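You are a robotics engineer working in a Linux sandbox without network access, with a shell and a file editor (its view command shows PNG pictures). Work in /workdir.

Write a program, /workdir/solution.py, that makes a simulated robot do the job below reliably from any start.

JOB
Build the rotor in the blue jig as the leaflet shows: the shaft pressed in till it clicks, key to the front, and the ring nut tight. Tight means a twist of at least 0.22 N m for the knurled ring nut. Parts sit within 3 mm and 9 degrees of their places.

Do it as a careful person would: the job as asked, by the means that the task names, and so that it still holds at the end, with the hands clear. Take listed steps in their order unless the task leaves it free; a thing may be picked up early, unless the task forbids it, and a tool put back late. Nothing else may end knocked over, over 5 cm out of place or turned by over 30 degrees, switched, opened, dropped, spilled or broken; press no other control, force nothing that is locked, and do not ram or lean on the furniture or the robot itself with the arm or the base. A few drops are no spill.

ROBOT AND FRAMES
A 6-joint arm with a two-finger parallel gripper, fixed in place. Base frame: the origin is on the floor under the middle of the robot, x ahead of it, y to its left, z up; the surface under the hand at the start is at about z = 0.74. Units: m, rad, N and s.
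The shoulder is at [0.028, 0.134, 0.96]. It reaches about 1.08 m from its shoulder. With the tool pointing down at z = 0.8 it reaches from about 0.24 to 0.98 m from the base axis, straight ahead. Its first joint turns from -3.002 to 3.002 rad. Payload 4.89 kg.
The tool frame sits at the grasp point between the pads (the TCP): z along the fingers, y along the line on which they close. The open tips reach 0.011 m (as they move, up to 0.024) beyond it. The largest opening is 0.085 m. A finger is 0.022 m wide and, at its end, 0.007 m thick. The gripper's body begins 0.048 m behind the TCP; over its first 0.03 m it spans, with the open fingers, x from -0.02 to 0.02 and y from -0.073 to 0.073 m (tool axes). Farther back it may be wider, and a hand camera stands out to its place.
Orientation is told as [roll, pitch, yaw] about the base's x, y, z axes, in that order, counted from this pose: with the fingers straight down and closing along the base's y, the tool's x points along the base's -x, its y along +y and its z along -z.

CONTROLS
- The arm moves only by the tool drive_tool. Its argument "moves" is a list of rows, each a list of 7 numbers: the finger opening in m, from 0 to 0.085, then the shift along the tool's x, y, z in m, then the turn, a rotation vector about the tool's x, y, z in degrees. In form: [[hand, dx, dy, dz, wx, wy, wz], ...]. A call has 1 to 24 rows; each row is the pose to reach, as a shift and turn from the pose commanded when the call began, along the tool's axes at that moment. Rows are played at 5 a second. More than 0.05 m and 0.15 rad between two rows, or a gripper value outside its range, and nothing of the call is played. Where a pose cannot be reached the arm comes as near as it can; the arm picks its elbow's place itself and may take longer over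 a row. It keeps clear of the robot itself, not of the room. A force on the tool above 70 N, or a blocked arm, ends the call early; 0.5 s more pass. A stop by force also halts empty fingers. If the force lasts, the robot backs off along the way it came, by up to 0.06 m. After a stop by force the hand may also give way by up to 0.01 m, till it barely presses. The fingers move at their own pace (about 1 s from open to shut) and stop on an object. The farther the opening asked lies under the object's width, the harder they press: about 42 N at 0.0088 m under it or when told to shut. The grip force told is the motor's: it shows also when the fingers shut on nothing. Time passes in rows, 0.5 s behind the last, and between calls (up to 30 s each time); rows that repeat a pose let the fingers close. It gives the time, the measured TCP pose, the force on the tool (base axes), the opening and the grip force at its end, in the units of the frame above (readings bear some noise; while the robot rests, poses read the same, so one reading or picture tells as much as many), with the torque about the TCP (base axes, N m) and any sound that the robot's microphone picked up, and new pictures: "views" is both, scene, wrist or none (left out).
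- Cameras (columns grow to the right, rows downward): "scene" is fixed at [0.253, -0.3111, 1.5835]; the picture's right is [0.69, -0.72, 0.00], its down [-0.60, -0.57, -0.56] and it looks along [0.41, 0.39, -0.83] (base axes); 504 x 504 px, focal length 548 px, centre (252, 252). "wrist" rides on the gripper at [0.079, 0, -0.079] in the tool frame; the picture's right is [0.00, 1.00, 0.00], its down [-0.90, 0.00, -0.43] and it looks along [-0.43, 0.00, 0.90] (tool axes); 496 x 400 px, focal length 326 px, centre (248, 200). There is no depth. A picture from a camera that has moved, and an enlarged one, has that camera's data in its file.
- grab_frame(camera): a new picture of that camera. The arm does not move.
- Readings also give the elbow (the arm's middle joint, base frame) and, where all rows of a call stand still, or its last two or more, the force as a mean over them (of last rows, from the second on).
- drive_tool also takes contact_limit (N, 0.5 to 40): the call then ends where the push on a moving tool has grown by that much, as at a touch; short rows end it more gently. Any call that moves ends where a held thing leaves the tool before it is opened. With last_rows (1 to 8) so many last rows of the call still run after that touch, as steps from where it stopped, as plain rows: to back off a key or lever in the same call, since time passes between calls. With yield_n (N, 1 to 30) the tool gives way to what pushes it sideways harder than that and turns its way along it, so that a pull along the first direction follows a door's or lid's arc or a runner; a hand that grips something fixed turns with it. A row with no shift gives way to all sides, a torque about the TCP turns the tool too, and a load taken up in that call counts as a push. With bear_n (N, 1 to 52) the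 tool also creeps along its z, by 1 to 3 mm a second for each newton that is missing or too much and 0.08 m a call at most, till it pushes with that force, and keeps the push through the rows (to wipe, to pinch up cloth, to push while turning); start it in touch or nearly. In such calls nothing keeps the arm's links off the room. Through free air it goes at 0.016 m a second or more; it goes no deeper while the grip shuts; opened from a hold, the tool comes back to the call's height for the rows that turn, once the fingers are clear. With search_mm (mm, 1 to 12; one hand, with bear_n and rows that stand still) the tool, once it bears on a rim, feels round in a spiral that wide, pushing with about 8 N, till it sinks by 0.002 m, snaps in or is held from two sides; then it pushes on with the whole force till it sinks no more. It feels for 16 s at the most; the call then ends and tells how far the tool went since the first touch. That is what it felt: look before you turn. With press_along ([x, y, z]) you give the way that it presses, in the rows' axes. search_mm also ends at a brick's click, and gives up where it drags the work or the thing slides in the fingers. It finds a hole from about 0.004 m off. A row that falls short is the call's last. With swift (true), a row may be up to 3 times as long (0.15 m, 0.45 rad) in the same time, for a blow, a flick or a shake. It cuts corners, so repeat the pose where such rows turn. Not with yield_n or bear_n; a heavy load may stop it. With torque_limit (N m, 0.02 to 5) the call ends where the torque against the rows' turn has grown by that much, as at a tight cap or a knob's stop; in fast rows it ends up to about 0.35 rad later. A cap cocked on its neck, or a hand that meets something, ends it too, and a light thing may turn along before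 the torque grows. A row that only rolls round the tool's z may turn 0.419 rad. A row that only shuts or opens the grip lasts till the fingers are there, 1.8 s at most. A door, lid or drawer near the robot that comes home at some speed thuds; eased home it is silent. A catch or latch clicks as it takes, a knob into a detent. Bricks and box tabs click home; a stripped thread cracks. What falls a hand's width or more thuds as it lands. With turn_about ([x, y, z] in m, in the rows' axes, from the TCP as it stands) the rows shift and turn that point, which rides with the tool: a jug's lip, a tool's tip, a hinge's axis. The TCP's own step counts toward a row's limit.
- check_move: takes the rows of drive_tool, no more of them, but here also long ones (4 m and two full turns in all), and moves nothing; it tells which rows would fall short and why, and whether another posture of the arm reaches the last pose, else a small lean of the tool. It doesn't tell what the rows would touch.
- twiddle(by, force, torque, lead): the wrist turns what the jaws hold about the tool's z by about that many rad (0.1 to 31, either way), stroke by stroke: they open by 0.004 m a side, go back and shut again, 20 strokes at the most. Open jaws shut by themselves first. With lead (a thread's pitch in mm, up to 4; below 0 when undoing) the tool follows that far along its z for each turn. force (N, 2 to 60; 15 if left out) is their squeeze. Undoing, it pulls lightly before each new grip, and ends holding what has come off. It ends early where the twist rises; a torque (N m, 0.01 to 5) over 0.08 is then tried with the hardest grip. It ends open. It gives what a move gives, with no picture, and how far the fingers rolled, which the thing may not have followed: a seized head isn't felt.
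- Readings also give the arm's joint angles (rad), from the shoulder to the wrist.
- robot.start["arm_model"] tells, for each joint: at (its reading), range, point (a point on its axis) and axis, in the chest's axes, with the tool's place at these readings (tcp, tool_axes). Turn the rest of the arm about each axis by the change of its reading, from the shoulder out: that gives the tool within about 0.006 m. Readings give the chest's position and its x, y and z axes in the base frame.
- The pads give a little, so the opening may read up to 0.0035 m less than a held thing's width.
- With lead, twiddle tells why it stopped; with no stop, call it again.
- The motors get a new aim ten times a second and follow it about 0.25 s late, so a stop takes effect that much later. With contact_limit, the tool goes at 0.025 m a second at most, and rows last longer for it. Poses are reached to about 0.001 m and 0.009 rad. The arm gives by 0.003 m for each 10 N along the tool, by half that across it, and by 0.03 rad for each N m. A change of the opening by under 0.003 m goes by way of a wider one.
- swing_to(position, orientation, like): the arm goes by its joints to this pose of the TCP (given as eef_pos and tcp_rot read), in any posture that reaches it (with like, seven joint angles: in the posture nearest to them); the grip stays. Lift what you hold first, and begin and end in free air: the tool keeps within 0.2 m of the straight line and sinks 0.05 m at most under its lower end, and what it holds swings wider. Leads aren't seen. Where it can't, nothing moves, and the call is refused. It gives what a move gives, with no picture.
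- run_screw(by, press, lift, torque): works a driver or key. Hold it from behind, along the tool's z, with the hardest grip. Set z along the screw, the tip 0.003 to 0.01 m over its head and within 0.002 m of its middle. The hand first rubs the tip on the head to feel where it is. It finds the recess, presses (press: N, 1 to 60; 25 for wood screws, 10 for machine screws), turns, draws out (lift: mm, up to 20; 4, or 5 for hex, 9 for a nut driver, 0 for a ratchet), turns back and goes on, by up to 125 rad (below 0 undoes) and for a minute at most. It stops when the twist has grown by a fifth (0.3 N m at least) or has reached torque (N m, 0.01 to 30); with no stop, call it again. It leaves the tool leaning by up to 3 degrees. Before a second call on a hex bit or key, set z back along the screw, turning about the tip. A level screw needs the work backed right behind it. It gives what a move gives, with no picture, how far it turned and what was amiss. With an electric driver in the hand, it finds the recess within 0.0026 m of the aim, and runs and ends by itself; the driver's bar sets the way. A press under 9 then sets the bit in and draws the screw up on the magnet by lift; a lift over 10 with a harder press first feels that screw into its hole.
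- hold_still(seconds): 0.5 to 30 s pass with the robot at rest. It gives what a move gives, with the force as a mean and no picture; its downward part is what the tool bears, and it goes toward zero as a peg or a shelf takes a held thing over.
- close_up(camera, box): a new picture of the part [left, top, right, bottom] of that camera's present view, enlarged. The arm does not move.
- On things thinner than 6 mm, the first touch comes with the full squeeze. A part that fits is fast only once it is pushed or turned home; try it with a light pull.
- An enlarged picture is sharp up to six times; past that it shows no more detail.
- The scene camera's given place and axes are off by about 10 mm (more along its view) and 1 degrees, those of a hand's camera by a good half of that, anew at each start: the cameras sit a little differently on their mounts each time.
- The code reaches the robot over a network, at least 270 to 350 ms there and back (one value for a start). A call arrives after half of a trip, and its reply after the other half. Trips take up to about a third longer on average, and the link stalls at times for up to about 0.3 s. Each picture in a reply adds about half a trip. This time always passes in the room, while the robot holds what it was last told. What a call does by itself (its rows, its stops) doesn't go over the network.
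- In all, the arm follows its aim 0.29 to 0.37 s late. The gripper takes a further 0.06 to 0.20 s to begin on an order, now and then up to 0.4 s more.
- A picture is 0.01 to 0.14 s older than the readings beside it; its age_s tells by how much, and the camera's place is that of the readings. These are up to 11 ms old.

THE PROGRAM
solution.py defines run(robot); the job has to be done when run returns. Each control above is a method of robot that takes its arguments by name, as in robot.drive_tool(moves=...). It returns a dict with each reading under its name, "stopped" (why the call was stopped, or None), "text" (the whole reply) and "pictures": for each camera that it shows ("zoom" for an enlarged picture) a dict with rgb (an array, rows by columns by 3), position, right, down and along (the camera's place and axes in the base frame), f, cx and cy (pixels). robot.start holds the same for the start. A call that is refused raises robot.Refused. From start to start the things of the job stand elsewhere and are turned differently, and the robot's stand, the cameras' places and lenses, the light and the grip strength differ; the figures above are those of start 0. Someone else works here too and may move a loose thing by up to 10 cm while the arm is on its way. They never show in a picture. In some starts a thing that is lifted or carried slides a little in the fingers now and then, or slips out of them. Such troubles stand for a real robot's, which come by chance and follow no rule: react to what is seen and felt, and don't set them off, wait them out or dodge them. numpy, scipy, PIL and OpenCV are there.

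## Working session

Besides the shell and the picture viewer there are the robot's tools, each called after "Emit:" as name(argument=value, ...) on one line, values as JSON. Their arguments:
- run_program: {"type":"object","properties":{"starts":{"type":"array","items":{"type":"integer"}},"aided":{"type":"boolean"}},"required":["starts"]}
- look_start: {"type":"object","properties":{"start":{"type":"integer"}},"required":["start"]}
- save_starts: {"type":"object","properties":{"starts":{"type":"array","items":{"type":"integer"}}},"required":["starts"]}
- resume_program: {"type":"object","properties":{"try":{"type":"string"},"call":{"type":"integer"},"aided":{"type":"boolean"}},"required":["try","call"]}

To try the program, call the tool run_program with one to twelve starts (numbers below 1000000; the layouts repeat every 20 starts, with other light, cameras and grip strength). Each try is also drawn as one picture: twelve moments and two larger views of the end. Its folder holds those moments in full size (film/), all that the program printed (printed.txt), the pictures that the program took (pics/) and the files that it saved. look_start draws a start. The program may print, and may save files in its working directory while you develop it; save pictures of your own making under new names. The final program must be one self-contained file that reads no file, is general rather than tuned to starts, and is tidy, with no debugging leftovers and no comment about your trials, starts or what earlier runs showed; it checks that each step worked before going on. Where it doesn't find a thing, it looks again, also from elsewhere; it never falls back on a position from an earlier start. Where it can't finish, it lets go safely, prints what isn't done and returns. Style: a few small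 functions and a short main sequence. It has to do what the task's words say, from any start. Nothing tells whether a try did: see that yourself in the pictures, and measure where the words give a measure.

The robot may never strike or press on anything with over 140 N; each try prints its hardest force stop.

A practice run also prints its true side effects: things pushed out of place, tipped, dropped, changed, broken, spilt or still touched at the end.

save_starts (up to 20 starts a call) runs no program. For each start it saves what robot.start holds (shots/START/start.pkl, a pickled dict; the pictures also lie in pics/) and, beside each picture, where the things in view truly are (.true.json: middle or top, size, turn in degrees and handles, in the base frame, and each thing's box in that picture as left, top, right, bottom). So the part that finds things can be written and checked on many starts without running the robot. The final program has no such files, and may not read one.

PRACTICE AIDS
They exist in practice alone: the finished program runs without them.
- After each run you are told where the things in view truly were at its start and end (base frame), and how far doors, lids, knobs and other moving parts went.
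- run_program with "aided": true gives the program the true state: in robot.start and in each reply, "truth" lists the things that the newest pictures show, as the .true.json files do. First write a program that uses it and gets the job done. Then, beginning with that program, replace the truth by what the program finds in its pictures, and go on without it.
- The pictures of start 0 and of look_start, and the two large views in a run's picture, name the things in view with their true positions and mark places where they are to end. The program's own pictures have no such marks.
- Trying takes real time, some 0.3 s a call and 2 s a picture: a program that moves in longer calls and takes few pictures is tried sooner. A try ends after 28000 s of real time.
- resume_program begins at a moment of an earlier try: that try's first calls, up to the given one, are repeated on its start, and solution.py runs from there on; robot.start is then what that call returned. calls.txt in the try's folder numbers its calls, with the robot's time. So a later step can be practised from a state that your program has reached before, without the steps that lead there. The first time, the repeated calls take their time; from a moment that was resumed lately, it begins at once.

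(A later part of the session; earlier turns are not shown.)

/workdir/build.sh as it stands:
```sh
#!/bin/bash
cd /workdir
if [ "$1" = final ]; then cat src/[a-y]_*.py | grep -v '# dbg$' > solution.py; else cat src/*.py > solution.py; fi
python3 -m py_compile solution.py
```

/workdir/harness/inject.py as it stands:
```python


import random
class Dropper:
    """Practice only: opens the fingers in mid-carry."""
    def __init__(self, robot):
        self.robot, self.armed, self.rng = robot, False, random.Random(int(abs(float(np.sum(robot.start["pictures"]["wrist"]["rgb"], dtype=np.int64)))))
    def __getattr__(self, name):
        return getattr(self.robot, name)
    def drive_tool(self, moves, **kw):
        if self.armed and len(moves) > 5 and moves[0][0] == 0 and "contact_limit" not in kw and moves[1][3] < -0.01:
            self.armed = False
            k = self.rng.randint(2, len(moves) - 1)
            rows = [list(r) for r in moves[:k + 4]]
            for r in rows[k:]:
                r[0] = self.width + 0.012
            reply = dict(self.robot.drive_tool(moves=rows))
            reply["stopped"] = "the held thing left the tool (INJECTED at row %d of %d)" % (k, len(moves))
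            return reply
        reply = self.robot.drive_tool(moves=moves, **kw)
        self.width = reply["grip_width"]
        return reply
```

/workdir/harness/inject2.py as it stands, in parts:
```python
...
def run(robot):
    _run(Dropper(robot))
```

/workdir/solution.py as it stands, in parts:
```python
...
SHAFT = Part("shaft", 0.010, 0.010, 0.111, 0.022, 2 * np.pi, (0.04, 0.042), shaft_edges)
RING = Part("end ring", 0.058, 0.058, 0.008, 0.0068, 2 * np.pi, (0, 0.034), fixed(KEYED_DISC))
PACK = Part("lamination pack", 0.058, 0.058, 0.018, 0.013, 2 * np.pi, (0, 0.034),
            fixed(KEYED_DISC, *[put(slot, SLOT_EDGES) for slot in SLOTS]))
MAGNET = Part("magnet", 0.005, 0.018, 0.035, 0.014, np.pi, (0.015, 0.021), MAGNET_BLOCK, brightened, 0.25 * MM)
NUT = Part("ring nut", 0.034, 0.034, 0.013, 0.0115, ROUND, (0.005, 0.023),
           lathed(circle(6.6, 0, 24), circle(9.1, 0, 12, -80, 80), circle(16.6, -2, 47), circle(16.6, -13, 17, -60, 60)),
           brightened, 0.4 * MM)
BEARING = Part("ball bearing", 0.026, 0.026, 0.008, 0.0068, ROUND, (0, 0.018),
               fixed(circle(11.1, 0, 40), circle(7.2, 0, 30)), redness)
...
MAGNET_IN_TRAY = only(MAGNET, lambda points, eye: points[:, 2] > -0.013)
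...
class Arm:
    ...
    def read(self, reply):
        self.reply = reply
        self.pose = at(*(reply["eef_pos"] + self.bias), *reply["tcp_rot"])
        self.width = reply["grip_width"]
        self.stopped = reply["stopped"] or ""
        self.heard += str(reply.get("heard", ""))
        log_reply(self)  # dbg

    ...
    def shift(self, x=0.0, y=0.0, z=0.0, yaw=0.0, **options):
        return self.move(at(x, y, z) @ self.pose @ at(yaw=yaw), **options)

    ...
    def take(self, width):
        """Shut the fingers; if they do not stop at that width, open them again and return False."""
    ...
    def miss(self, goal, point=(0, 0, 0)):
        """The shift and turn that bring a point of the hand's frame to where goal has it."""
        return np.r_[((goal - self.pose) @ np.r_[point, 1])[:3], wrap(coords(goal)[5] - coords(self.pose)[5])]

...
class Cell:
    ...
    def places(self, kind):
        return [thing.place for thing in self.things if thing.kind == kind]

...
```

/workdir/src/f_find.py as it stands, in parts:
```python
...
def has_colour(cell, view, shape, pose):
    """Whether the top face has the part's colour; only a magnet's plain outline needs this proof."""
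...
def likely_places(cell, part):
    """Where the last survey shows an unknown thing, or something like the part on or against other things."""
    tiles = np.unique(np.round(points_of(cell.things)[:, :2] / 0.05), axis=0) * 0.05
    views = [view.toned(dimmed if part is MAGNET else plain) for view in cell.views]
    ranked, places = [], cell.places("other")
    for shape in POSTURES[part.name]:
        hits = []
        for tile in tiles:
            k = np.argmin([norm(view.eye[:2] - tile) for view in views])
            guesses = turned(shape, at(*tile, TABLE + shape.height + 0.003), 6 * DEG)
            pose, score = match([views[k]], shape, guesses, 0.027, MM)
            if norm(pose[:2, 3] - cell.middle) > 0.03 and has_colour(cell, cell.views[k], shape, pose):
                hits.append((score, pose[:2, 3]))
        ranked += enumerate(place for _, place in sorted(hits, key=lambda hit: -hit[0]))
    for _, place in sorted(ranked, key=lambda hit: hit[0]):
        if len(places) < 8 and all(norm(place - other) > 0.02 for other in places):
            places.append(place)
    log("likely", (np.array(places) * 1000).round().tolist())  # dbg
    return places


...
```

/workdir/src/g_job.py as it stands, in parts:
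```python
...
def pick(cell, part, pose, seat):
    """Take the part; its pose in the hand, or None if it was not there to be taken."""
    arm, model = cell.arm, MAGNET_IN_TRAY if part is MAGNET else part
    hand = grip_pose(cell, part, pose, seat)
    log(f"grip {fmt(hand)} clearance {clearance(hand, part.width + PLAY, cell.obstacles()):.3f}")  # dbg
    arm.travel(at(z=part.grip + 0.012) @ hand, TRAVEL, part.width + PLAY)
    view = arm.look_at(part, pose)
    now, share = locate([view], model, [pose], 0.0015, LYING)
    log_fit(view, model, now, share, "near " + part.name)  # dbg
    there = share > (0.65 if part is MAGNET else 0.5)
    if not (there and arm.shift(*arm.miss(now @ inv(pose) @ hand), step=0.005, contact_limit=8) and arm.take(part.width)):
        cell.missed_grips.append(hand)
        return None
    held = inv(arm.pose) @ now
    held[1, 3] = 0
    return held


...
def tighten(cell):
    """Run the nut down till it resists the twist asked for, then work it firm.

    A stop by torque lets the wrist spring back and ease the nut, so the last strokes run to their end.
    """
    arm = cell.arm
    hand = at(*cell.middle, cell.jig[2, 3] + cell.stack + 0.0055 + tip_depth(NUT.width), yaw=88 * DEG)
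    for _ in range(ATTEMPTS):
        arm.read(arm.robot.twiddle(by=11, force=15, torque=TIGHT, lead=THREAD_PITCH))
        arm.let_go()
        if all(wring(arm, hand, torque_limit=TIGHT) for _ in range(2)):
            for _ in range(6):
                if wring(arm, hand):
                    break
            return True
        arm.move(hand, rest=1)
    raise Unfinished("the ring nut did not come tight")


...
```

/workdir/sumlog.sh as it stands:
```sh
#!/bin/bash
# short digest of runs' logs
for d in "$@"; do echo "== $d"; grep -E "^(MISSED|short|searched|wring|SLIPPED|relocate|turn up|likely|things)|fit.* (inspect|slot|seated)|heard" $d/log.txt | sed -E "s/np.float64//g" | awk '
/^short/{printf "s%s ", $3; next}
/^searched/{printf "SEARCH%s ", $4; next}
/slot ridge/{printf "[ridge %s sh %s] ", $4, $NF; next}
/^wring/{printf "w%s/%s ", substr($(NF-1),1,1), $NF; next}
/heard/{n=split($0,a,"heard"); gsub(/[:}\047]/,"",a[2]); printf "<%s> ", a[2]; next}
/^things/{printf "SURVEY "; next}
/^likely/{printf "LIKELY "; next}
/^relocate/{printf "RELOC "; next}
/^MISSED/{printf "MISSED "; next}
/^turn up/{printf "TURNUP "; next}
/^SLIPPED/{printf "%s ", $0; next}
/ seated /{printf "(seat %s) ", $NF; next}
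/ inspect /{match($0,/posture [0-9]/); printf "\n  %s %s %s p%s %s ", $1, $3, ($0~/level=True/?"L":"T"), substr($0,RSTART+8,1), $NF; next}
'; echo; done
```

View /workdir/v/a.png

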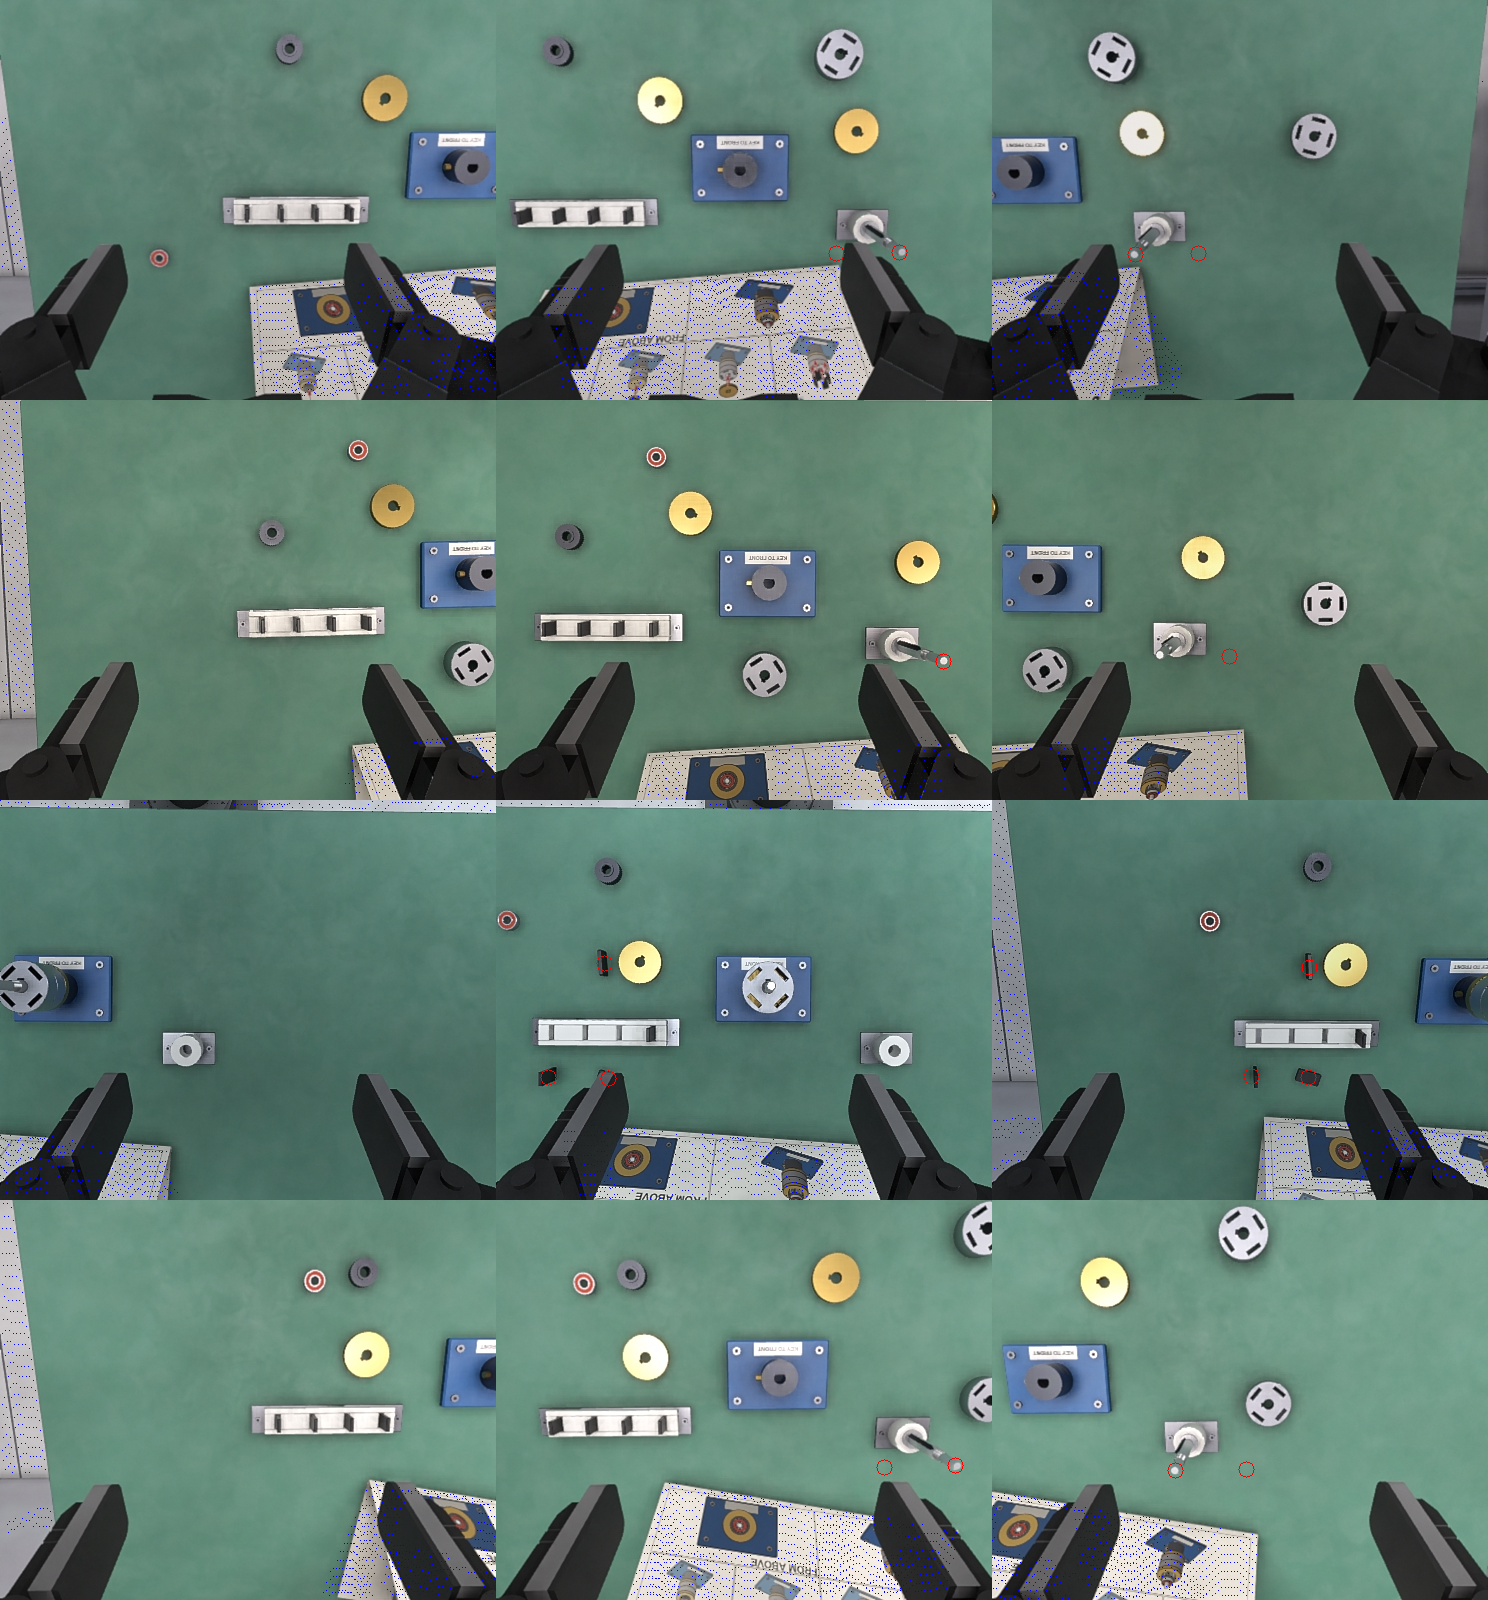

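```bash
cd /workdir && python3 - <<'E'
def sub(path, a, b):
    s=open(path).read(); assert s.count(a)==1,(path,a,s.count(a)); open(path,'w').write(s.replace(a,b))
f='src/f_find.py'
sub(f,"    ranked, places = [], cell.places(\"other\")\n","    ranked, places = [(-1, place) for place in cell.places(\"other\")], []\n")
sub(f,"            if norm(pose[:2, 3] - cell.middle) > 0.03 and has_colour(cell, cell.views[k], shape, pose):","            if has_colour(cell, cell.views[k], shape, pose):")
sub(f,"        if len(places) < 8 and all(norm(place - other) > 0.02 for other in places):","        if len(places) < 9 and norm(place - cell.middle) > 0.03 and all(norm(place - other) > 0.02 for other in places):")
g='src/g_job.py'
sub(g,"""    there = share > (0.65 if part is MAGNET else 0.5)
    if not (there and arm.shift(*arm.miss(now @ inv(pose) @ hand), step=0.005, contact_limit=8) and arm.take(part.width)):
""","""    reached = share > 0.65 and arm.shift(*arm.miss(now @ inv(pose) @ hand), step=0.005, contact_limit=8)
    if not (reached and arm.take(part.width)):
""")
E
grep -E "near (end ring|lamination pack|ring nut|shaft|ball).* share 0\.[3-7]" runs/02[1-4]_start*/log.txt | cut -c1-200; ./build.sh && cat harness/inject2.py >> solution.py
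```

```text
runs/021_start31/log.txt:fit030 near shaft: [509.6, -310.1, 851.0, -0.0, -0.0, 159.5] share 0.71
runs/021_start31/log.txt:fit049 near shaft: [507.5, -309.3, 851.0, -0.0, -0.0, 157.2] share 0.73
runs/021_start31/log.txt:fit068 near shaft: [507.0, -308.8, 851.0, -0.0, -0.0, -163.5] share 0.72
runs/021_start31/log.txt:fit085 near shaft: [504.8, -307.8, 851.0, -0.0, -0.0, 156.4] share 0.68
runs/021_start31/log.txt:fit104 near shaft: [502.4, -306.6, 851.0, -0.0, -0.0, 158.3] share 0.73
runs/021_start31/log.txt:fit124 near shaft: [510.3, -308.3, 851.0, -0.0, -0.0, -162.1] share 0.70
runs/021_start31/log.txt:fit142 near shaft: [511.5, -307.9, 851.0, -0.0, -0.0, 155.3] share 0.68
runs/021_start31/log.txt:fit157 near shaft: [511.6, -307.3, 851.0, -0.0, -0.0, 158.5] share 0.73
runs/021_start31/log.txt:fit172 near shaft: [510.7, -306.4, 851.0, -0.0, -0.0, -151.8] share 0.73
runs/021_start35/log.txt:fit018 near end ring: [666.3, 181.6, 748.0, 0.0, 0.0, -93.3] share 0.73
runs/021_start35/log.txt:fit050 near end ring: [705.7, -127.4, 748.0, 0.0, -0.0, -50.1] share 0.73
runs/022_start37/log.txt:fit018 near end ring: [473.4, -10.2, 748.0, 0.0, -0.0, -30.4] share 0.79
runs/022_start44/log.txt:fit029 near lamination pack: [684.3, -58.8, 846.3, 0.0, 0.0, 131.3] share 0.62
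runs/023_start50/log.txt:fit058 near end ring: [682.2, 244.0, 748.0, -0.0, 0.0, 56.1] share 0.73
runs/024_start70/log.txt:fit051 near end ring: [729.1, 90.3, 839.1, 0.0, 0.0, -179.8] share 0.55
```

```bash
cd /workdir && python3 - <<'E'
def sub(path, a, b):
    s=open(path).read(); assert s.count(a)==1,(path,a,s.count(a)); open(path,'w').write(s.replace(a,b))
g='src/g_job.py'
sub(g,"""    arm, model = cell.arm, MAGNET_IN_TRAY if part is MAGNET else part
""","""    arm = cell.arm
    model, proof = (MAGNET_IN_TRAY, 0.65) if part is MAGNET else (part, 0.5)
""")
sub(g,"reached = share > 0.65 and","reached = share > proof and")
E
./build.sh && cat harness/inject2.py >> solution.py && python3 -m py_compile solution.py
```

```text
(no output)
```

Emit:
run_program(starts=[0,1,2,3,4,5,6,7,8,9,10,11], aided=true)

```text
start 0: the program ran to its end; ended at 1106 s after 396 calls; force stops 0; side effects: none; picture: runs/026_start0/film.png
truly, at the start (base frame, m): end ring middle [0.645, 0.215, 0.744], turned -46.0 degrees; lamination pack middle [0.555, 0.045, 0.749], turned -112.0 degrees; lamination pack middle [0.601, 0.34, 0.749], turned 101.0 degrees; end ring middle [0.594, -0.064, 0.744], turned 15.0 degrees; magnet block middle [0.74, -0.108, 0.761], turned -90.0 degrees; magnet block middle [0.74, -0.153, 0.761], turned -90.0 degrees; magnet block middle [0.74, -0.198, 0.761], turned -90.0 degrees; magnet block middle [0.74, -0.243, 0.761], turned -90.0 degrees; ball bearing middle [0.659, -0.254, 0.744], turned 132.0 degrees; rotor shaft middle [0.76, 0.21, 0.803], turned -50.0 degrees; knurled ring nut middle [0.512, -0.181, 0.746], turned 84.0 degrees
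truly, at the end (base frame, m): end ring middle [0.645, 0.215, 0.744], turned -46.0 degrees; lamination pack middle [0.68, 0.04, 0.801], turned -90.0 degrees; lamination pack middle [0.68, 0.04, 0.819], turned -90.0 degrees; end ring middle [0.68, 0.04, 0.788], turned -90.0 degrees; magnet block middle [0.694, 0.055, 0.81], turned -134.0 degrees; magnet block middle [0.665, 0.025, 0.81], turned -135.0 degrees; magnet block middle [0.695, 0.025, 0.81], turned 135.0 degrees; magnet block middle [0.665, 0.055, 0.81], turned -45.0 degrees; ball bearing middle [0.659, -0.254, 0.744], turned 132.0 degrees; rotor shaft middle [0.68, 0.04, 0.814], turned -90.0 degrees; knurled ring nut middle [0.512, -0.181, 0.746], turned 84.0 degrees; leaflet middle [0.982, 0.122, 0.873], turned -90.0 degrees
Stopped: MAGNETS ALL IN. Not done: upper end ring, ring nut, ball bearing.

start 1: the program ran to its end; ended at 917 s after 346 calls; force stops 0; side effects: none; picture: runs/026_start1/film.png
truly, at the start (base frame, m): end ring middle [0.549, -0.047, 0.744], turned -9.0 degrees; lamination pack middle [0.655, 0.229, 0.749], turned -118.0 degrees; lamination pack middle [0.799, -0.042, 0.749], turned 71.0 degrees; end ring middle [0.645, -0.228, 0.744], turned -120.0 degrees; magnet block middle [0.74, -0.208, 0.761], turned -90.0 degrees; magnet block middle [0.74, -0.253, 0.761], turned -90.0 degrees; magnet block middle [0.74, -0.298, 0.761], turned -90.0 degrees; magnet block middle [0.74, -0.343, 0.761], turned -90.0 degrees; ball bearing middle [0.589, -0.407, 0.744], turned 72.0 degrees; rotor shaft middle [0.76, 0.11, 0.803], turned -50.0 degrees; knurled ring nut middle [0.522, -0.271, 0.746], turned 108.0 degrees
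truly, at the end (base frame, m): end ring middle [0.68, -0.06, 0.788], turned -90.0 degrees; lamination pack middle [0.68, -0.06, 0.819], turned -90.0 degrees; lamination pack middle [0.68, -0.06, 0.801], turned -90.0 degrees; end ring middle [0.645, -0.228, 0.744], turned -120.0 degrees; magnet block middle [0.695, -0.045, 0.81], turned -136.0 degrees; magnet block middle [0.665, -0.075, 0.81], turned -134.0 degrees; magnet block middle [0.695, -0.075, 0.81], turned 134.0 degrees; magnet block middle [0.665, -0.045, 0.81], turned 135.0 degrees; ball bearing middle [0.589, -0.407, 0.744], turned 72.0 degrees; rotor shaft middle [0.68, -0.06, 0.814], turned -90.0 degrees; knurled ring nut middle [0.522, -0.271, 0.746], turned 108.0 degrees; leaflet middle [0.975, -0.129, 0.873], turned -94.0 degrees
Stopped: MAGNETS ALL IN. Not done: upper end ring, ring nut, ball bearing.

start 2: the program ran to its end; ended at 1121 s after 420 calls; force stops 0; side effects: none; picture: runs/026_start2/film.png
truly, at the start (base frame, m): end ring middle [0.547, 0.029, 0.744], turned -58.0 degrees; lamination pack middle [0.55, 0.17, 0.749], turned 149.0 degrees; lamination pack middle [0.454, -0.126, 0.749], turned -142.0 degrees; end ring middle [0.513, -0.227, 0.744], turned -87.0 degrees; magnet block middle [0.64, -0.258, 0.761], turned -90.0 degrees; magnet block middle [0.64, -0.303, 0.761], turned -90.0 degrees; magnet block middle [0.64, -0.348, 0.761], turned -90.0 degrees; magnet block middle [0.64, -0.393, 0.761], turned -90.0 degrees; ball bearing middle [0.741, -0.428, 0.744], turned -106.0 degrees; rotor shaft middle [0.66, 0.06, 0.803], turned -50.0 degrees; knurled ring nut middle [0.537, -0.297, 0.746], turned 120.0 degrees
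truly, at the end (base frame, m): end ring middle [0.547, 0.029, 0.744], turned -58.0 degrees; lamination pack middle [0.58, -0.11, 0.819], turned -89.0 degrees; lamination pack middle [0.58, -0.11, 0.801], turned -90.0 degrees; end ring middle [0.58, -0.11, 0.788], turned -91.0 degrees; magnet block middle [0.595, -0.095, 0.81], turned -134.0 degrees; magnet block middle [0.595, -0.125, 0.81], turned 136.0 degrees; magnet block middle [0.565, -0.125, 0.81], turned -135.0 degrees; magnet block middle [0.565, -0.095, 0.81], turned -44.0 degrees; ball bearing middle [0.741, -0.428, 0.744], turned -106.0 degrees; rotor shaft middle [0.58, -0.11, 0.814], turned -90.0 degrees; knurled ring nut middle [0.537, -0.297, 0.746], turned 120.0 degrees; leaflet middle [0.846, -0.075, 0.873], turned -98.0 degrees
Stopped: MAGNETS ALL IN. Not done: upper end ring, ring nut, ball bearing.

start 3: the program ran to its end; ended at 825 s after 312 calls; force stops 0; side effects: none; picture: runs/026_start3/film.png
truly, at the start (base frame, m): end ring middle [0.563, 0.144, 0.744], turned 166.0 degrees; lamination pack middle [0.419, -0.014, 0.749], turned 24.0 degrees; lamination pack middle [0.438, 0.242, 0.749], turned 130.0 degrees; end ring middle [0.5, -0.108, 0.744], turned 18.0 degrees; magnet block middle [0.64, -0.158, 0.761], turned -90.0 degrees; magnet block middle [0.64, -0.203, 0.761], turned -90.0 degrees; magnet block middle [0.64, -0.248, 0.761], turned -90.0 degrees; magnet block middle [0.64, -0.293, 0.761], turned -90.0 degrees; ball bearing middle [0.413, -0.292, 0.744], turned -22.0 degrees; rotor shaft middle [0.66, 0.16, 0.803], turned -50.0 degrees; knurled ring nut middle [0.447, -0.208, 0.746], turned 92.0 degrees
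truly, at the end (base frame, m): end ring middle [0.563, 0.144, 0.744], turned 166.0 degrees; lamination pack middle [0.58, -0.01, 0.801], turned -90.0 degrees; lamination pack middle [0.58, -0.01, 0.819], turned -90.0 degrees; end ring middle [0.58, -0.01, 0.788], turned -92.0 degrees; magnet block middle [0.595, 0.005, 0.81], turned -134.0 degrees; magnet block middle [0.565, -0.025, 0.81], turned -135.0 degrees; magnet block middle [0.565, 0.005, 0.81], turned 135.0 degrees; magnet block middle [0.595, -0.025, 0.81], turned 135.0 degrees; ball bearing middle [0.413, -0.292, 0.744], turned -22.0 degrees; rotor shaft middle [0.58, -0.01, 0.814], turned -90.0 degrees; knurled ring nut middle [0.447, -0.208, 0.746], turned 92.0 degrees; leaflet middle [0.81, -0.118, 0.873], turned -78.0 degrees
Stopped: MAGNETS ALL IN. Not done: upper end ring, ring nut, ball bearing.

start 4: the program ran to its end; ended at 755 s after 299 calls; force stops 0; side effects: none; picture: runs/026_start4/film.png
truly, at the start (base frame, m): end ring middle [0.613, 0.094, 0.744], turned 87.0 degrees; lamination pack middle [0.786, -0.018, 0.749], turned 116.0 degrees; lamination pack middle [0.66, 0.243, 0.749], turned 176.0 degrees; end ring middle [0.579, -0.175, 0.744], turned -95.0 degrees; magnet block middle [0.74, -0.207, 0.761], turned -90.0 degrees; magnet block middle [0.74, -0.252, 0.761], turned -90.0 degrees; magnet block middle [0.74, -0.297, 0.761], turned -90.0 degrees; magnet block middle [0.74, -0.342, 0.761], turned -90.0 degrees; ball bearing middle [0.8, -0.389, 0.744], turned -156.0 degrees; rotor shaft middle [0.76, 0.11, 0.803], turned -50.0 degrees; knurled ring nut middle [0.641, -0.348, 0.746], turned 46.0 degrees
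truly, at the end (base frame, m): end ring middle [0.613, 0.094, 0.744], turned 87.0 degrees; lamination pack middle [0.68, -0.06, 0.801], turned -90.0 degrees; lamination pack middle [0.68, -0.06, 0.819], turned -89.0 degrees; end ring middle [0.68, -0.06, 0.788], turned -91.0 degrees; magnet block middle [0.695, -0.075, 0.81], turned -45.0 degrees; magnet block middle [0.695, -0.045, 0.81], turned -135.0 degrees; magnet block middle [0.665, -0.074, 0.81], turned 45.0 degrees; magnet block middle [0.665, -0.045, 0.81], turned -44.0 degrees; ball bearing middle [0.8, -0.389, 0.744], turned -156.0 degrees; rotor shaft middle [0.68, -0.06, 0.814], turned -90.0 degrees; knurled ring nut middle [0.641, -0.348, 0.746], turned 46.0 degrees; leaflet middle [1.008, -0.071, 0.873], turned -88.0 degrees
Stopped: MAGNETS ALL IN. Not done: upper end ring, ring nut, ball bearing.

start 5: the program ran to its end; ended at 831 s after 329 calls; force stops 0; side effects: none; picture: runs/026_start5/film.png
truly, at the start (base frame, m): end ring middle [0.49, -0.066, 0.744], turned -75.0 degrees; lamination pack middle [0.741, -0.067, 0.749], turned -88.0 degrees; lamination pack middle [0.601, 0.187, 0.749], turned 12.0 degrees; end ring middle [0.539, -0.266, 0.744], turned 152.0 degrees; magnet block middle [0.69, -0.257, 0.761], turned -90.0 degrees; magnet block middle [0.69, -0.302, 0.761], turned -90.0 degrees; magnet block middle [0.69, -0.347, 0.761], turned -90.0 degrees; magnet block middle [0.69, -0.392, 0.761], turned -90.0 degrees; ball bearing middle [0.762, -0.377, 0.744], turned -118.0 degrees; rotor shaft middle [0.71, 0.06, 0.803], turned -50.0 degrees; knurled ring nut middle [0.634, -0.248, 0.746], turned 87.0 degrees
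truly, at the end (base frame, m): end ring middle [0.63, -0.11, 0.788], turned -89.0 degrees; lamination pack middle [0.63, -0.11, 0.801], turned -90.0 degrees; lamination pack middle [0.63, -0.11, 0.819], turned -90.0 degrees; end ring middle [0.539, -0.266, 0.744], turned 152.0 degrees; magnet block middle [0.645, -0.125, 0.81], turned -45.0 degrees; magnet block middle [0.645, -0.095, 0.81], turned -134.0 degrees; magnet block middle [0.615, -0.124, 0.81], turned -136.0 degrees; magnet block middle [0.615, -0.095, 0.81], turned 136.0 degrees; ball bearing middle [0.762, -0.377, 0.744], turned -118.0 degrees; rotor shaft middle [0.63, -0.11, 0.814], turned -90.0 degrees; knurled ring nut middle [0.634, -0.248, 0.746], turned 87.0 degrees; leaflet middle [0.935, 0.004, 0.873], turned -84.0 degrees
Stopped: MAGNETS ALL IN. Not done: upper end ring, ring nut, ball bearing.

start 6: the program ran to its end; ended at 833 s after 319 calls; force stops 0; side effects: none; picture: runs/026_start6/film.png
truly, at the start (base frame, m): end ring middle [0.585, 0.071, 0.744], turned -154.0 degrees; lamination pack middle [0.461, 0.159, 0.749], turned -4.0 degrees; lamination pack middle [0.631, 0.29, 0.749], turned 25.0 degrees; end ring middle [0.499, -0.028, 0.744], turned 87.0 degrees; magnet block middle [0.69, -0.208, 0.761], turned -90.0 degrees; magnet block middle [0.69, -0.253, 0.761], turned -90.0 degrees; magnet block middle [0.69, -0.298, 0.761], turned -90.0 degrees; magnet block middle [0.69, -0.343, 0.761], turned -90.0 degrees; ball bearing middle [0.572, -0.351, 0.744], turned -20.0 degrees; rotor shaft middle [0.71, 0.11, 0.803], turned -50.0 degrees; knurled ring nut middle [0.505, -0.16, 0.746], turned 24.0 degrees
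truly, at the end (base frame, m): end ring middle [0.585, 0.071, 0.744], turned -154.0 degrees; lamination pack middle [0.63, -0.06, 0.801], turned -93.0 degrees; lamination pack middle [0.63, -0.06, 0.819], turned -91.0 degrees; end ring middle [0.63, -0.06, 0.788], turned -91.0 degrees; magnet block middle [0.644, -0.075, 0.81], turned -46.0 degrees; magnet block middle [0.645, -0.046, 0.81], turned -136.0 degrees; magnet block middle [0.615, -0.074, 0.81], turned -137.0 degrees; magnet block middle [0.616, -0.045, 0.81], turned -46.0 degrees; ball bearing middle [0.568, -0.349, 0.744], turned -18.0 degrees; rotor shaft middle [0.63, -0.06, 0.814], turned -90.0 degrees; knurled ring nut middle [0.505, -0.16, 0.746], turned 24.0 degrees; leaflet middle [0.851, -0.145, 0.873], turned -93.0 degrees
Stopped: MAGNETS ALL IN. Not done: upper end ring, ring nut, ball bearing.

start 7: the program ran to its end; ended at 566 s after 253 calls; force stops 0; side effects: none; picture: runs/026_start7/film.png
truly, at the start (base frame, m): end ring middle [0.65, 0.192, 0.744], turned -59.0 degrees; lamination pack middle [0.71, 0.354, 0.749], turned -134.0 degrees; lamination pack middle [0.801, -0.013, 0.749], turned 78.0 degrees; end ring middle [0.587, -0.113, 0.744], turned 156.0 degrees; magnet block middle [0.74, -0.157, 0.761], turned -90.0 degrees; magnet block middle [0.74, -0.202, 0.761], turned -90.0 degrees; magnet block middle [0.74, -0.247, 0.761], turned -90.0 degrees; magnet block middle [0.74, -0.292, 0.761], turned -90.0 degrees; ball bearing middle [0.512, -0.159, 0.744], turned 134.0 degrees; rotor shaft middle [0.76, 0.16, 0.803], turned -50.0 degrees; knurled ring nut middle [0.619, -0.276, 0.746], turned 52.0 degrees
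truly, at the end (base frame, m): end ring middle [0.68, -0.01, 0.788], turned -90.0 degrees; lamination pack middle [0.68, -0.01, 0.819], turned -91.0 degrees; lamination pack middle [0.68, -0.01, 0.801], turned -91.0 degrees; end ring middle [0.517, -0.14, 0.744], turned -108.0 degrees; magnet block middle [0.666, 0.006, 0.81], turned -47.0 degrees; magnet block middle [0.695, -0.025, 0.81], turned -46.0 degrees; magnet block middle [0.695, 0.005, 0.81], turned -137.0 degrees; magnet block middle [0.665, -0.024, 0.81], turned -136.0 degrees; ball bearing middle [0.465, -0.201, 0.744], turned 58.0 degrees; rotor shaft middle [0.68, -0.01, 0.814], turned -90.0 degrees; knurled ring nut middle [0.619, -0.276, 0.746], turned 52.0 degrees; leaflet middle [0.993, 0.045, 0.873], turned -86.0 degrees
Stopped: MAGNETS ALL IN. Not done: upper end ring, ring nut, ball bearing.

start 8: the program ran to its end; ended at 774 s after 311 calls; force stops 0; side effects: none; picture: runs/026_start8/film.png
truly, at the start (base frame, m): end ring middle [0.521, 0.301, 0.744], turned -98.0 degrees; lamination pack middle [0.411, 0.025, 0.749], turned -5.0 degrees; lamination pack middle [0.687, 0.419, 0.749], turned 140.0 degrees; end ring middle [0.543, -0.051, 0.744], turned -19.0 degrees; magnet block middle [0.64, -0.058, 0.761], turned -90.0 degrees; magnet block middle [0.64, -0.103, 0.761], turned -90.0 degrees; magnet block middle [0.64, -0.148, 0.761], turned -90.0 degrees; magnet block middle [0.64, -0.193, 0.761], turned -90.0 degrees; ball bearing middle [0.744, -0.17, 0.744], turned 4.0 degrees; rotor shaft middle [0.66, 0.26, 0.803], turned -50.0 degrees; knurled ring nut middle [0.411, -0.046, 0.746], turned 61.0 degrees
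truly, at the end (base frame, m): end ring middle [0.521, 0.301, 0.744], turned -98.0 degrees; lamination pack middle [0.58, 0.09, 0.801], turned -91.0 degrees; lamination pack middle [0.58, 0.09, 0.819], turned -90.0 degrees; end ring middle [0.58, 0.09, 0.788], turned -88.0 degrees; magnet block middle [0.565, 0.105, 0.81], turned -45.0 degrees; magnet block middle [0.595, 0.075, 0.81], turned -45.0 degrees; magnet block middle [0.595, 0.105, 0.81], turned -135.0 degrees; magnet block middle [0.565, 0.075, 0.81], turned -134.0 degrees; ball bearing middle [0.744, -0.17, 0.744], turned 4.0 degrees; rotor shaft middle [0.58, 0.09, 0.814], turned -90.0 degrees; knurled ring nut middle [0.411, -0.046, 0.746], turned 61.0 degrees; leaflet middle [0.857, 0.133, 0.873], turned -103.0 degrees
Stopped: MAGNETS ALL IN. Not done: upper end ring, ring nut, ball bearing.

start 9: the program ran to its end; ended at 958 s after 377 calls; force stops 0; side effects: none; picture: runs/026_start9/film.png
truly, at the start (base frame, m): end ring middle [0.611, 0.18, 0.744], turned -46.0 degrees; lamination pack middle [0.441, -0.082, 0.749], turned -160.0 degrees; lamination pack middle [0.851, 0.327, 0.749], turned 175.0 degrees; end ring middle [0.48, 0.034, 0.744], turned 175.0 degrees; magnet block middle [0.69, -0.158, 0.761], turned -90.0 degrees; magnet block middle [0.69, -0.203, 0.761], turned -90.0 degrees; magnet block middle [0.69, -0.248, 0.761], turned -90.0 degrees; magnet block middle [0.69, -0.293, 0.761], turned -90.0 degrees; ball bearing middle [0.573, -0.115, 0.744], turned 41.0 degrees; rotor shaft middle [0.71, 0.16, 0.803], turned -50.0 degrees; knurled ring nut middle [0.614, -0.248, 0.746], turned 129.0 degrees
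truly, at the end (base frame, m): end ring middle [0.611, 0.18, 0.744], turned -46.0 degrees; lamination pack middle [0.63, -0.01, 0.801], turned -90.0 degrees; lamination pack middle [0.63, -0.01, 0.819], turned -90.0 degrees; end ring middle [0.63, -0.01, 0.788], turned -90.0 degrees; magnet block middle [0.645, -0.025, 0.81], turned -45.0 degrees; magnet block middle [0.645, 0.005, 0.81], turned -134.0 degrees; magnet block middle [0.615, -0.025, 0.81], turned -135.0 degrees; magnet block middle [0.615, 0.005, 0.81], turned -44.0 degrees; ball bearing middle [0.573, -0.115, 0.744], turned 41.0 degrees; rotor shaft middle [0.63, -0.01, 0.814], turned -90.0 degrees; knurled ring nut middle [0.545, -0.187, 0.746], turned 130.0 degrees; leaflet middle [0.91, 0.033, 0.873], turned -93.0 degrees
Stopped: MAGNETS ALL IN. Not done: upper end ring, ring nut, ball bearing.

start 10: the program ran to its end; ended at 865 s after 333 calls; force stops 0; side effects: none; picture: runs/026_start10/film.png
truly, at the start (base frame, m): end ring middle [0.682, 0.244, 0.744], turned 146.0 degrees; lamination pack middle [0.589, 0.214, 0.749], turned -166.0 degrees; lamination pack middle [0.687, 0.469, 0.749], turned -150.0 degrees; end ring middle [0.642, -0.013, 0.744], turned 53.0 degrees; magnet block middle [0.79, -0.058, 0.761], turned -90.0 degrees; magnet block middle [0.79, -0.103, 0.761], turned -90.0 degrees; magnet block middle [0.79, -0.148, 0.761], turned -90.0 degrees; magnet block middle [0.79, -0.193, 0.761], turned -90.0 degrees; ball bearing middle [0.857, -0.317, 0.744], turned -75.0 degrees; rotor shaft middle [0.81, 0.26, 0.803], turned -50.0 degrees; knurled ring nut middle [0.582, -0.138, 0.746], turned 59.0 degrees
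truly, at the end (base frame, m): end ring middle [0.682, 0.244, 0.744], turned 146.0 degrees; lamination pack middle [0.73, 0.09, 0.801], turned -90.0 degrees; lamination pack middle [0.73, 0.09, 0.819], turned -90.0 degrees; end ring middle [0.73, 0.09, 0.788], turned -90.0 degrees; magnet block middle [0.745, 0.075, 0.81], turned -43.0 degrees; magnet block middle [0.745, 0.105, 0.81], turned -134.0 degrees; magnet block middle [0.715, 0.075, 0.81], turned -135.0 degrees; magnet block middle [0.715, 0.105, 0.81], turned 135.0 degrees; ball bearing middle [0.857, -0.317, 0.744], turned -75.0 degrees; rotor shaft middle [0.73, 0.09, 0.814], turned -90.0 degrees; knurled ring nut middle [0.582, -0.138, 0.746], turned 59.0 degrees; leaflet middle [0.981, 0.028, 0.873], turned -85.0 degrees
Stopped: MAGNETS ALL IN. Not done: upper end ring, ring nut, ball bearing.

start 11: the program ran to its end; ended at 1121 s after 415 calls; force stops 0; side effects: none; picture: runs/026_start11/film.png
truly, at the start (base frame, m): end ring middle [0.651, 0.16, 0.744], turned -92.0 degrees; lamination pack middle [0.518, 0.049, 0.749], turned -68.0 degrees; lamination pack middle [0.524, 0.306, 0.749], turned -54.0 degrees; end ring middle [0.569, -0.154, 0.744], turned -134.0 degrees; magnet block middle [0.74, -0.157, 0.761], turned -90.0 degrees; magnet block middle [0.74, -0.202, 0.761], turned -90.0 degrees; magnet block middle [0.74, -0.247, 0.761], turned -90.0 degrees; magnet block middle [0.74, -0.292, 0.761], turned -90.0 degrees; ball bearing middle [0.754, -0.458, 0.744], turned 15.0 degrees; rotor shaft middle [0.76, 0.16, 0.803], turned -50.0 degrees; knurled ring nut middle [0.667, -0.191, 0.746], turned 45.0 degrees
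truly, at the end (base frame, m): end ring middle [0.651, 0.16, 0.744], turned -92.0 degrees; lamination pack middle [0.68, -0.01, 0.801], turned -90.0 degrees; lamination pack middle [0.68, -0.01, 0.819], turned -91.0 degrees; end ring middle [0.68, -0.01, 0.788], turned -91.0 degrees; magnet block middle [0.695, -0.025, 0.81], turned -45.0 degrees; magnet block middle [0.695, 0.005, 0.81], turned -136.0 degrees; magnet block middle [0.665, 0.005, 0.81], turned -46.0 degrees; magnet block middle [0.665, -0.024, 0.81], turned 44.0 degrees; ball bearing middle [0.754, -0.458, 0.744], turned 15.0 degrees; rotor shaft middle [0.68, -0.01, 0.814], turned -90.0 degrees; knurled ring nut middle [0.667, -0.191, 0.746], turned 45.0 degrees; leaflet middle [0.996, 0.097, 0.873], turned -87.0 degrees
Stopped: MAGNETS ALL IN. Not done: upper end ring, ring nut, ball bearing.
```

```bash
cd /workdir; rm -rf src_v7pre; cp -r src src_v7; ./sumlog.sh runs/026_start7 runs/026_start0 runs/026_start2 | cut -c1-200 | head -150; ls harness; diff harness/inject.py harness/inject2.py
```

```text
== runs/026_start7
SURVEY SURVEY SURVEY < snap> s0.1 (seat 0) 
  fit013 end L p0 0 < thud> SLIPPED end ring (seat 0) (seat 0) SURVEY 
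  fit017 end L p0 0 s-0.6 (seat 0) 
  fit021 lamination L p0 0 s-2.2 (seat 0) 
  fit025 lamination L p0 0 s0.6 (seat 0) SLIPPED magnet [ridge 0.8 sh 1.00] SURVEY SLIPPED magnet [ridge 0.7 sh 1.00] SURVEY SLIPPED magnet [ridge 0.8 sh 1.00] SURVEY < thud, thud> SLIPPED magnet [rid
  fit053 magnet L p2 180 s-2.0 [ridge 7.0 sh 1.00] 
== runs/026_start0
SURVEY SURVEY SURVEY < snap> s-0.2 (seat 0) 
  fit013 end L p0 0 s-1.3 (seat 0) 
  fit017 lamination L p0 0 s-1.4 (seat 0) 
  fit021 lamination L p0 0 s0.4 (seat 0) SLIPPED magnet [ridge 0.8 sh 1.00] SURVEY SLIPPED magnet [ridge 0.8 sh 1.00] SURVEY SLIPPED magnet [ridge 0.8 sh 1.00] SURVEY < thud> SLIPPED magnet [ridge 0.8
  fit041 magnet L p0 90 RELOC MISSED 
  fit042 magnet L p0 90 RELOC 
  fit043 magnet L p0 90 TURNUP 
  fit044 magnet L p2 0 
  fit045 magnet T p2 0 s-2.0 [ridge 7.4 sh 1.00] SURVEY LIKELY 
  fit049 magnet L p0 90 RELOC 
  fit050 magnet L p0 90 TURNUP 
  fit051 magnet L p2 0 
  fit052 magnet T p2 0 s-1.8 [ridge 9.0 sh 1.00] SURVEY LIKELY 
  fit056 magnet L p0 90 RELOC < thud> SLIPPED magnet [ridge 0.9 sh 1.00] SURVEY SURVEY LIKELY 
  fit058 magnet L p0 90 
  fit059 magnet T p0 90 RELOC MISSED 
  fit060 magnet L p0 90 
  fit061 magnet T p0 90 RELOC 
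  fit062 magnet L p0 90 TURNUP 
  fit063 magnet L p2 0 
  fit064 magnet T p2 0 s-2.6 [ridge 6.6 sh 1.00] 
== runs/026_start2
SURVEY SURVEY SURVEY < snap> s-0.2 (seat 0) 
  fit013 end L p0 0 s-2.2 (seat 0) 
  fit017 lamination L p0 0 s-1.9 (seat 0) 
  fit021 lamination L p0 0 
  fit022 lamination T p1 0 
  fit023 lamination L p0 0 s5.6 s0.6 (seat 0) SLIPPED magnet [ridge 0.8 sh 1.00] SURVEY SLIPPED magnet [ridge 0.8 sh 1.00] SURVEY SLIPPED magnet [ridge 0.9 sh 1.00] SURVEY [ridge 0.9 sh 1.00] SURVEY S
  fit048 magnet L p1 67 
  fit049 magnet T p1 67 RELOC 
  fit050 magnet L p1 90 TURNUP SLIPPED magnet [ridge 0.8 sh 1.00] SURVEY SURVEY LIKELY 
  fit052 magnet L p0 90 RELOC 
  fit053 magnet L p0 90 TURNUP 
  fit054 magnet L p2 0 
  fit055 magnet T p2 0 s-1.8 [ridge 6.3 sh 1.00] 
  fit060 magnet L p1 90 
  fit061 magnet T p0 90 RELOC 
  fit062 magnet L p0 90 TURNUP 
  fit063 magnet L p2 0.84 
  fit064 magnet T p2 0.84 s-3.5 [ridge 4.2 sh 1.00] SURVEY LIKELY 
  fit068 magnet L p0 90 RELOC MISSED 
  fit069 magnet L p0 90 RELOC 
  fit070 magnet L p0 90 TURNUP 
  fit071 magnet L p2 180 
  fit072 magnet T p2 180 s-2.2 [ridge 6.6 sh 1.00] 
collect.py
inject.py
inject2.py
nut.py
nut2.py
nut3.py
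nut4.py
recover.py
13c13
<             k = self.rng.randint(2, len(moves) - 1)
---
>             k = self.rng.randint(*ROWS(len(moves)))
22a23,39
> 
> ROWS = lambda n: (0, 4)
> QUOTA = {MAGNET.name: 4}
> _pick, _run = pick, run
> def pick(cell, part, pose, seat):
>     held = _pick(cell, part, pose, seat)
>     if held is not None and QUOTA.get(part.name, 0) > 0:
>         QUOTA[part.name] -= 1
>         cell.arm.robot.armed = True
>     return held
> _stack = stack
> def stack(cell, part):
>     if cell.stack > 0.04:
>         raise Unfinished("MAGNETS ALL IN")
>     _stack(cell, part)
> def run(robot):
>     _run(Dropper(robot))
```

```bash
cd /workdir && grep -nE "thud|SLIPPED|inspect end|near end|^things|grip " runs/026_start7/log.txt | head -24 | cut -c1-260; tail -n 5 harness/inject.py; cat harness/recover.py | head -40
```

```text
2:things 1 [('lamination pack', [715, 362]), ('end ring', [652, 201]), ('lamination pack', [767, 174]), ('other', [115, 31]), ('other', [809, 127]), ('jig', [685, 0]), ('other', [834, 103]), ('end ring', [593, -107]), ('lamination pack', [812, -9]), ('ring nut
6:things 2 [('jig', [692, -7]), ('end ring', [662, 196]), ('ring nut', [630, -274]), ('tray', [749, -224]), ('lamination pack', [721, 357]), ('stand', [772, 165]), ('lamination pack', [812, -10]), ('end ring', [600, -108]), ('ball bearing', [527, -153]), ('oth
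26:things 3 [('jig', [683, -8]), ('end ring', [653, 194]), ('ring nut', [621, -274]), ('tray', [742, -224]), ('lamination pack', [713, 358]), ('stand', [765, 163]), ('lamination pack', [805, -11]), ('end ring', [590, -110]), ('ball bearing', [515, -157]), ('ot
29:grip [760.8, 160.6, 859.8, 0.0, 0.0, 40.2] clearance 0.015
45:fit013 inspect end ring level=True posture 0 of [1.0, 0.27, 0.31]: [586.9, -112.9, 748.0, -0.0, -0.0, 66.1] share 1.00 TRUE [587.0, -113.0, 744.0] top 748 yaw 156.0 tilt 0
46:grip [586.9, -112.9, 760.9, 0.0, 0.0, -55.0] clearance 0.015
48:fit014 near end ring: [587.1, -113.2, 748.0, -0.0, 0.0, 65.9] share 0.81 TRUE [587.0, -113.0, 744.0] top 748 yaw 156.0 tilt 0
51:   t=103.3 [642.1, -49.6, 906.5, -0.2, -0.1, 12.7] F[-0.6, -1.1, 0.1] M[-0.08, 0.0, -0.03] w=11.1 g=1.5 stopped in row 17: the held thing left the tool; the commanded pose is now the measured on {'heard': 'thud'}
53:SLIPPED end ring
61:things 4 [('jig', [682, -8]), ('end ring', [653, 194]), ('ring nut', [621, -274]), ('tray', [742, -224]), ('stand', [763, 163]), ('lamination pack', [805, -11]), ('lamination pack', [713, 358]), ('end ring', [520, -138]), ('ball bearing', [468, -200])]
64:fit017 inspect end ring level=True posture 0 of [1.0, 0.22, 0.24]: [650.6, 192.1, 748.0, 0.0, 0.0, -148.6] share 1.00 TRUE [650.0, 192.0, 744.0] top 748 yaw -59.0 tilt 0
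65:grip [650.6, 192.1, 760.9, 0.0, 0.0, 15.0] clearance 0.015
67:fit018 near end ring: [650.7, 192.0, 748.0, 0.0, 0.0, -148.9] share 0.88 TRUE [650.0, 192.0, 744.0] top 748 yaw -59.0 tilt 0
82:grip [801.2, -13.1, 764.7, 0.0, 0.0, 85.0] clearance 0.015
103:grip [710.8, 354.0, 764.7, 0.0, 0.0, -20.0] clearance 0.015
124:grip [740.9, -291.8, 789.2, 0.0, 0.0, 90.0] clearance 0.002
131:SLIPPED magnet
138:things 5 [('jig', [682, -8]), ('ring nut', [621, -274]), ('tray', [742, -224]), ('stand', [763, 163]), ('end ring', [520, -139]), ('ball bearing', [468, -199])]
142:grip [742.0, -291.8, 789.2, 0.0, 0.0, 90.1] clearance 0.001
149:SLIPPED magnet
156:things 6 [('jig', [683, -8]), ('ring nut', [621, -274]), ('tray', [742, -224]), ('stand', [763, 163]), ('end ring', [520, -138]), ('ball bearing', [468, -200])]
160:grip [740.9, -291.5, 789.2, 0.0, 0.0, 90.1] clearance 0.001
167:SLIPPED magnet
174:things 7 [('jig', [682, -8]), ('ring nut', [621, -274]), ('tray', [742, -224]), ('stand', [763, 163]), ('end ring', [520, -139]), ('ball bearing', [467, -200])]
            reply["stopped"] = "the held thing left the tool (INJECTED at row %d of %d)" % (k, len(moves))
            return reply
        reply = self.robot.drive_tool(moves=moves, **kw)
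        self.width = reply["grip_width"]
        return reply


def run(robot):
    robot = Dropper(robot)
    cell = Cell(robot)
    arm = cell.arm
    calibrate(cell)
    J = cell.jig
    seats = {SHAFT.name: J @ at(z=SHAFT_RISE), MAGNET.name: J @ at(z=0.049) @ SLOTS[0]}
    plan = robot.rng.choice([[SHAFT, MAGNET], [MAGNET, NUT], [NUT, RING], [PACK, SHAFT], [MAGNET, BEARING]])
    for part in plan:
        seat = seats.get(part.name, J @ at(z=0.02))
        try:
            pose = find(cell, part)
        except Unfinished:
            print("NOT FOUND", part.name); continue
        others = [p for p in cell.places(part.name) if norm(p - pose[:2, 3]) > 0.02]
        for k in range(3):
            try:
                held = pick(cell, part, pose, seat)
                if held is None:
                    print("PICK FAILED", part.name)
                else:
                    robot.armed = True
                    goal = over(cell, part, turned_toward(part, seat, held)) @ inv(held) @ at(0.03, 0.06)
                    arm.travel(goal, goal[2, 3] + 0.01)
            except Slipped:
                pass
            robot.armed, arm.taken_at = False, None
            t0 = arm.reply["t"]
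            pose = None
            for again in range(2):
                cell.survey()
                state = {t["name"] + str(t["centre"]): (np.round(np.array(t["centre"]) - np.r_[cell.middle, TABLE], 3).tolist(), t["tilt"]) for v in cell.views for t in v.truth if part.name.split()[-1] in t["name"] and (part is not RING or "end" in t["name"]) and not (part is MAGNET and t["centre"][2] == 0.761 and t["tilt"] == 0)}
                log("DROP", part.name, list(state.values()))
                try:
                    for place in cell.places("stand") if part is SHAFT else []:
                        pose = find_shaft(cell, part, place)
                    for place in likely_places(cell, part) if pose is None else []:
                        if all(norm(place - p) > 0.02 for p in others) and (pose := find_loose(cell, part, place)) is not None:
```

```bash
cd /workdir && python3 - <<'E'
s=open('harness/inject2.py').read()
s=s.replace("ROWS = lambda n: (0, 4)","ROWS = lambda n: (1, n - 1)").replace("QUOTA = {MAGNET.name: 4}","QUOTA = {p.name: 1 for p in (SHAFT, RING, PACK, MAGNET, NUT, BEARING)}")
a=s.index("_stack = stack"); b=s.index("def run(robot)")
open('harness/inject3.py','w').write(s[:a]+s[b:])
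E
./build.sh && cat harness/inject3.py >> solution.py && python3 -m py_compile solution.py; tail -12 solution.py
```

```text
ROWS = lambda n: (1, n - 1)
QUOTA = {p.name: 1 for p in (SHAFT, RING, PACK, MAGNET, NUT, BEARING)}
_pick, _run = pick, run
def pick(cell, part, pose, seat):
    held = _pick(cell, part, pose, seat)
    if held is not None and QUOTA.get(part.name, 0) > 0:
        QUOTA[part.name] -= 1
        cell.arm.robot.armed = True
    return held
def run(robot):
    _run(Dropper(robot))
```

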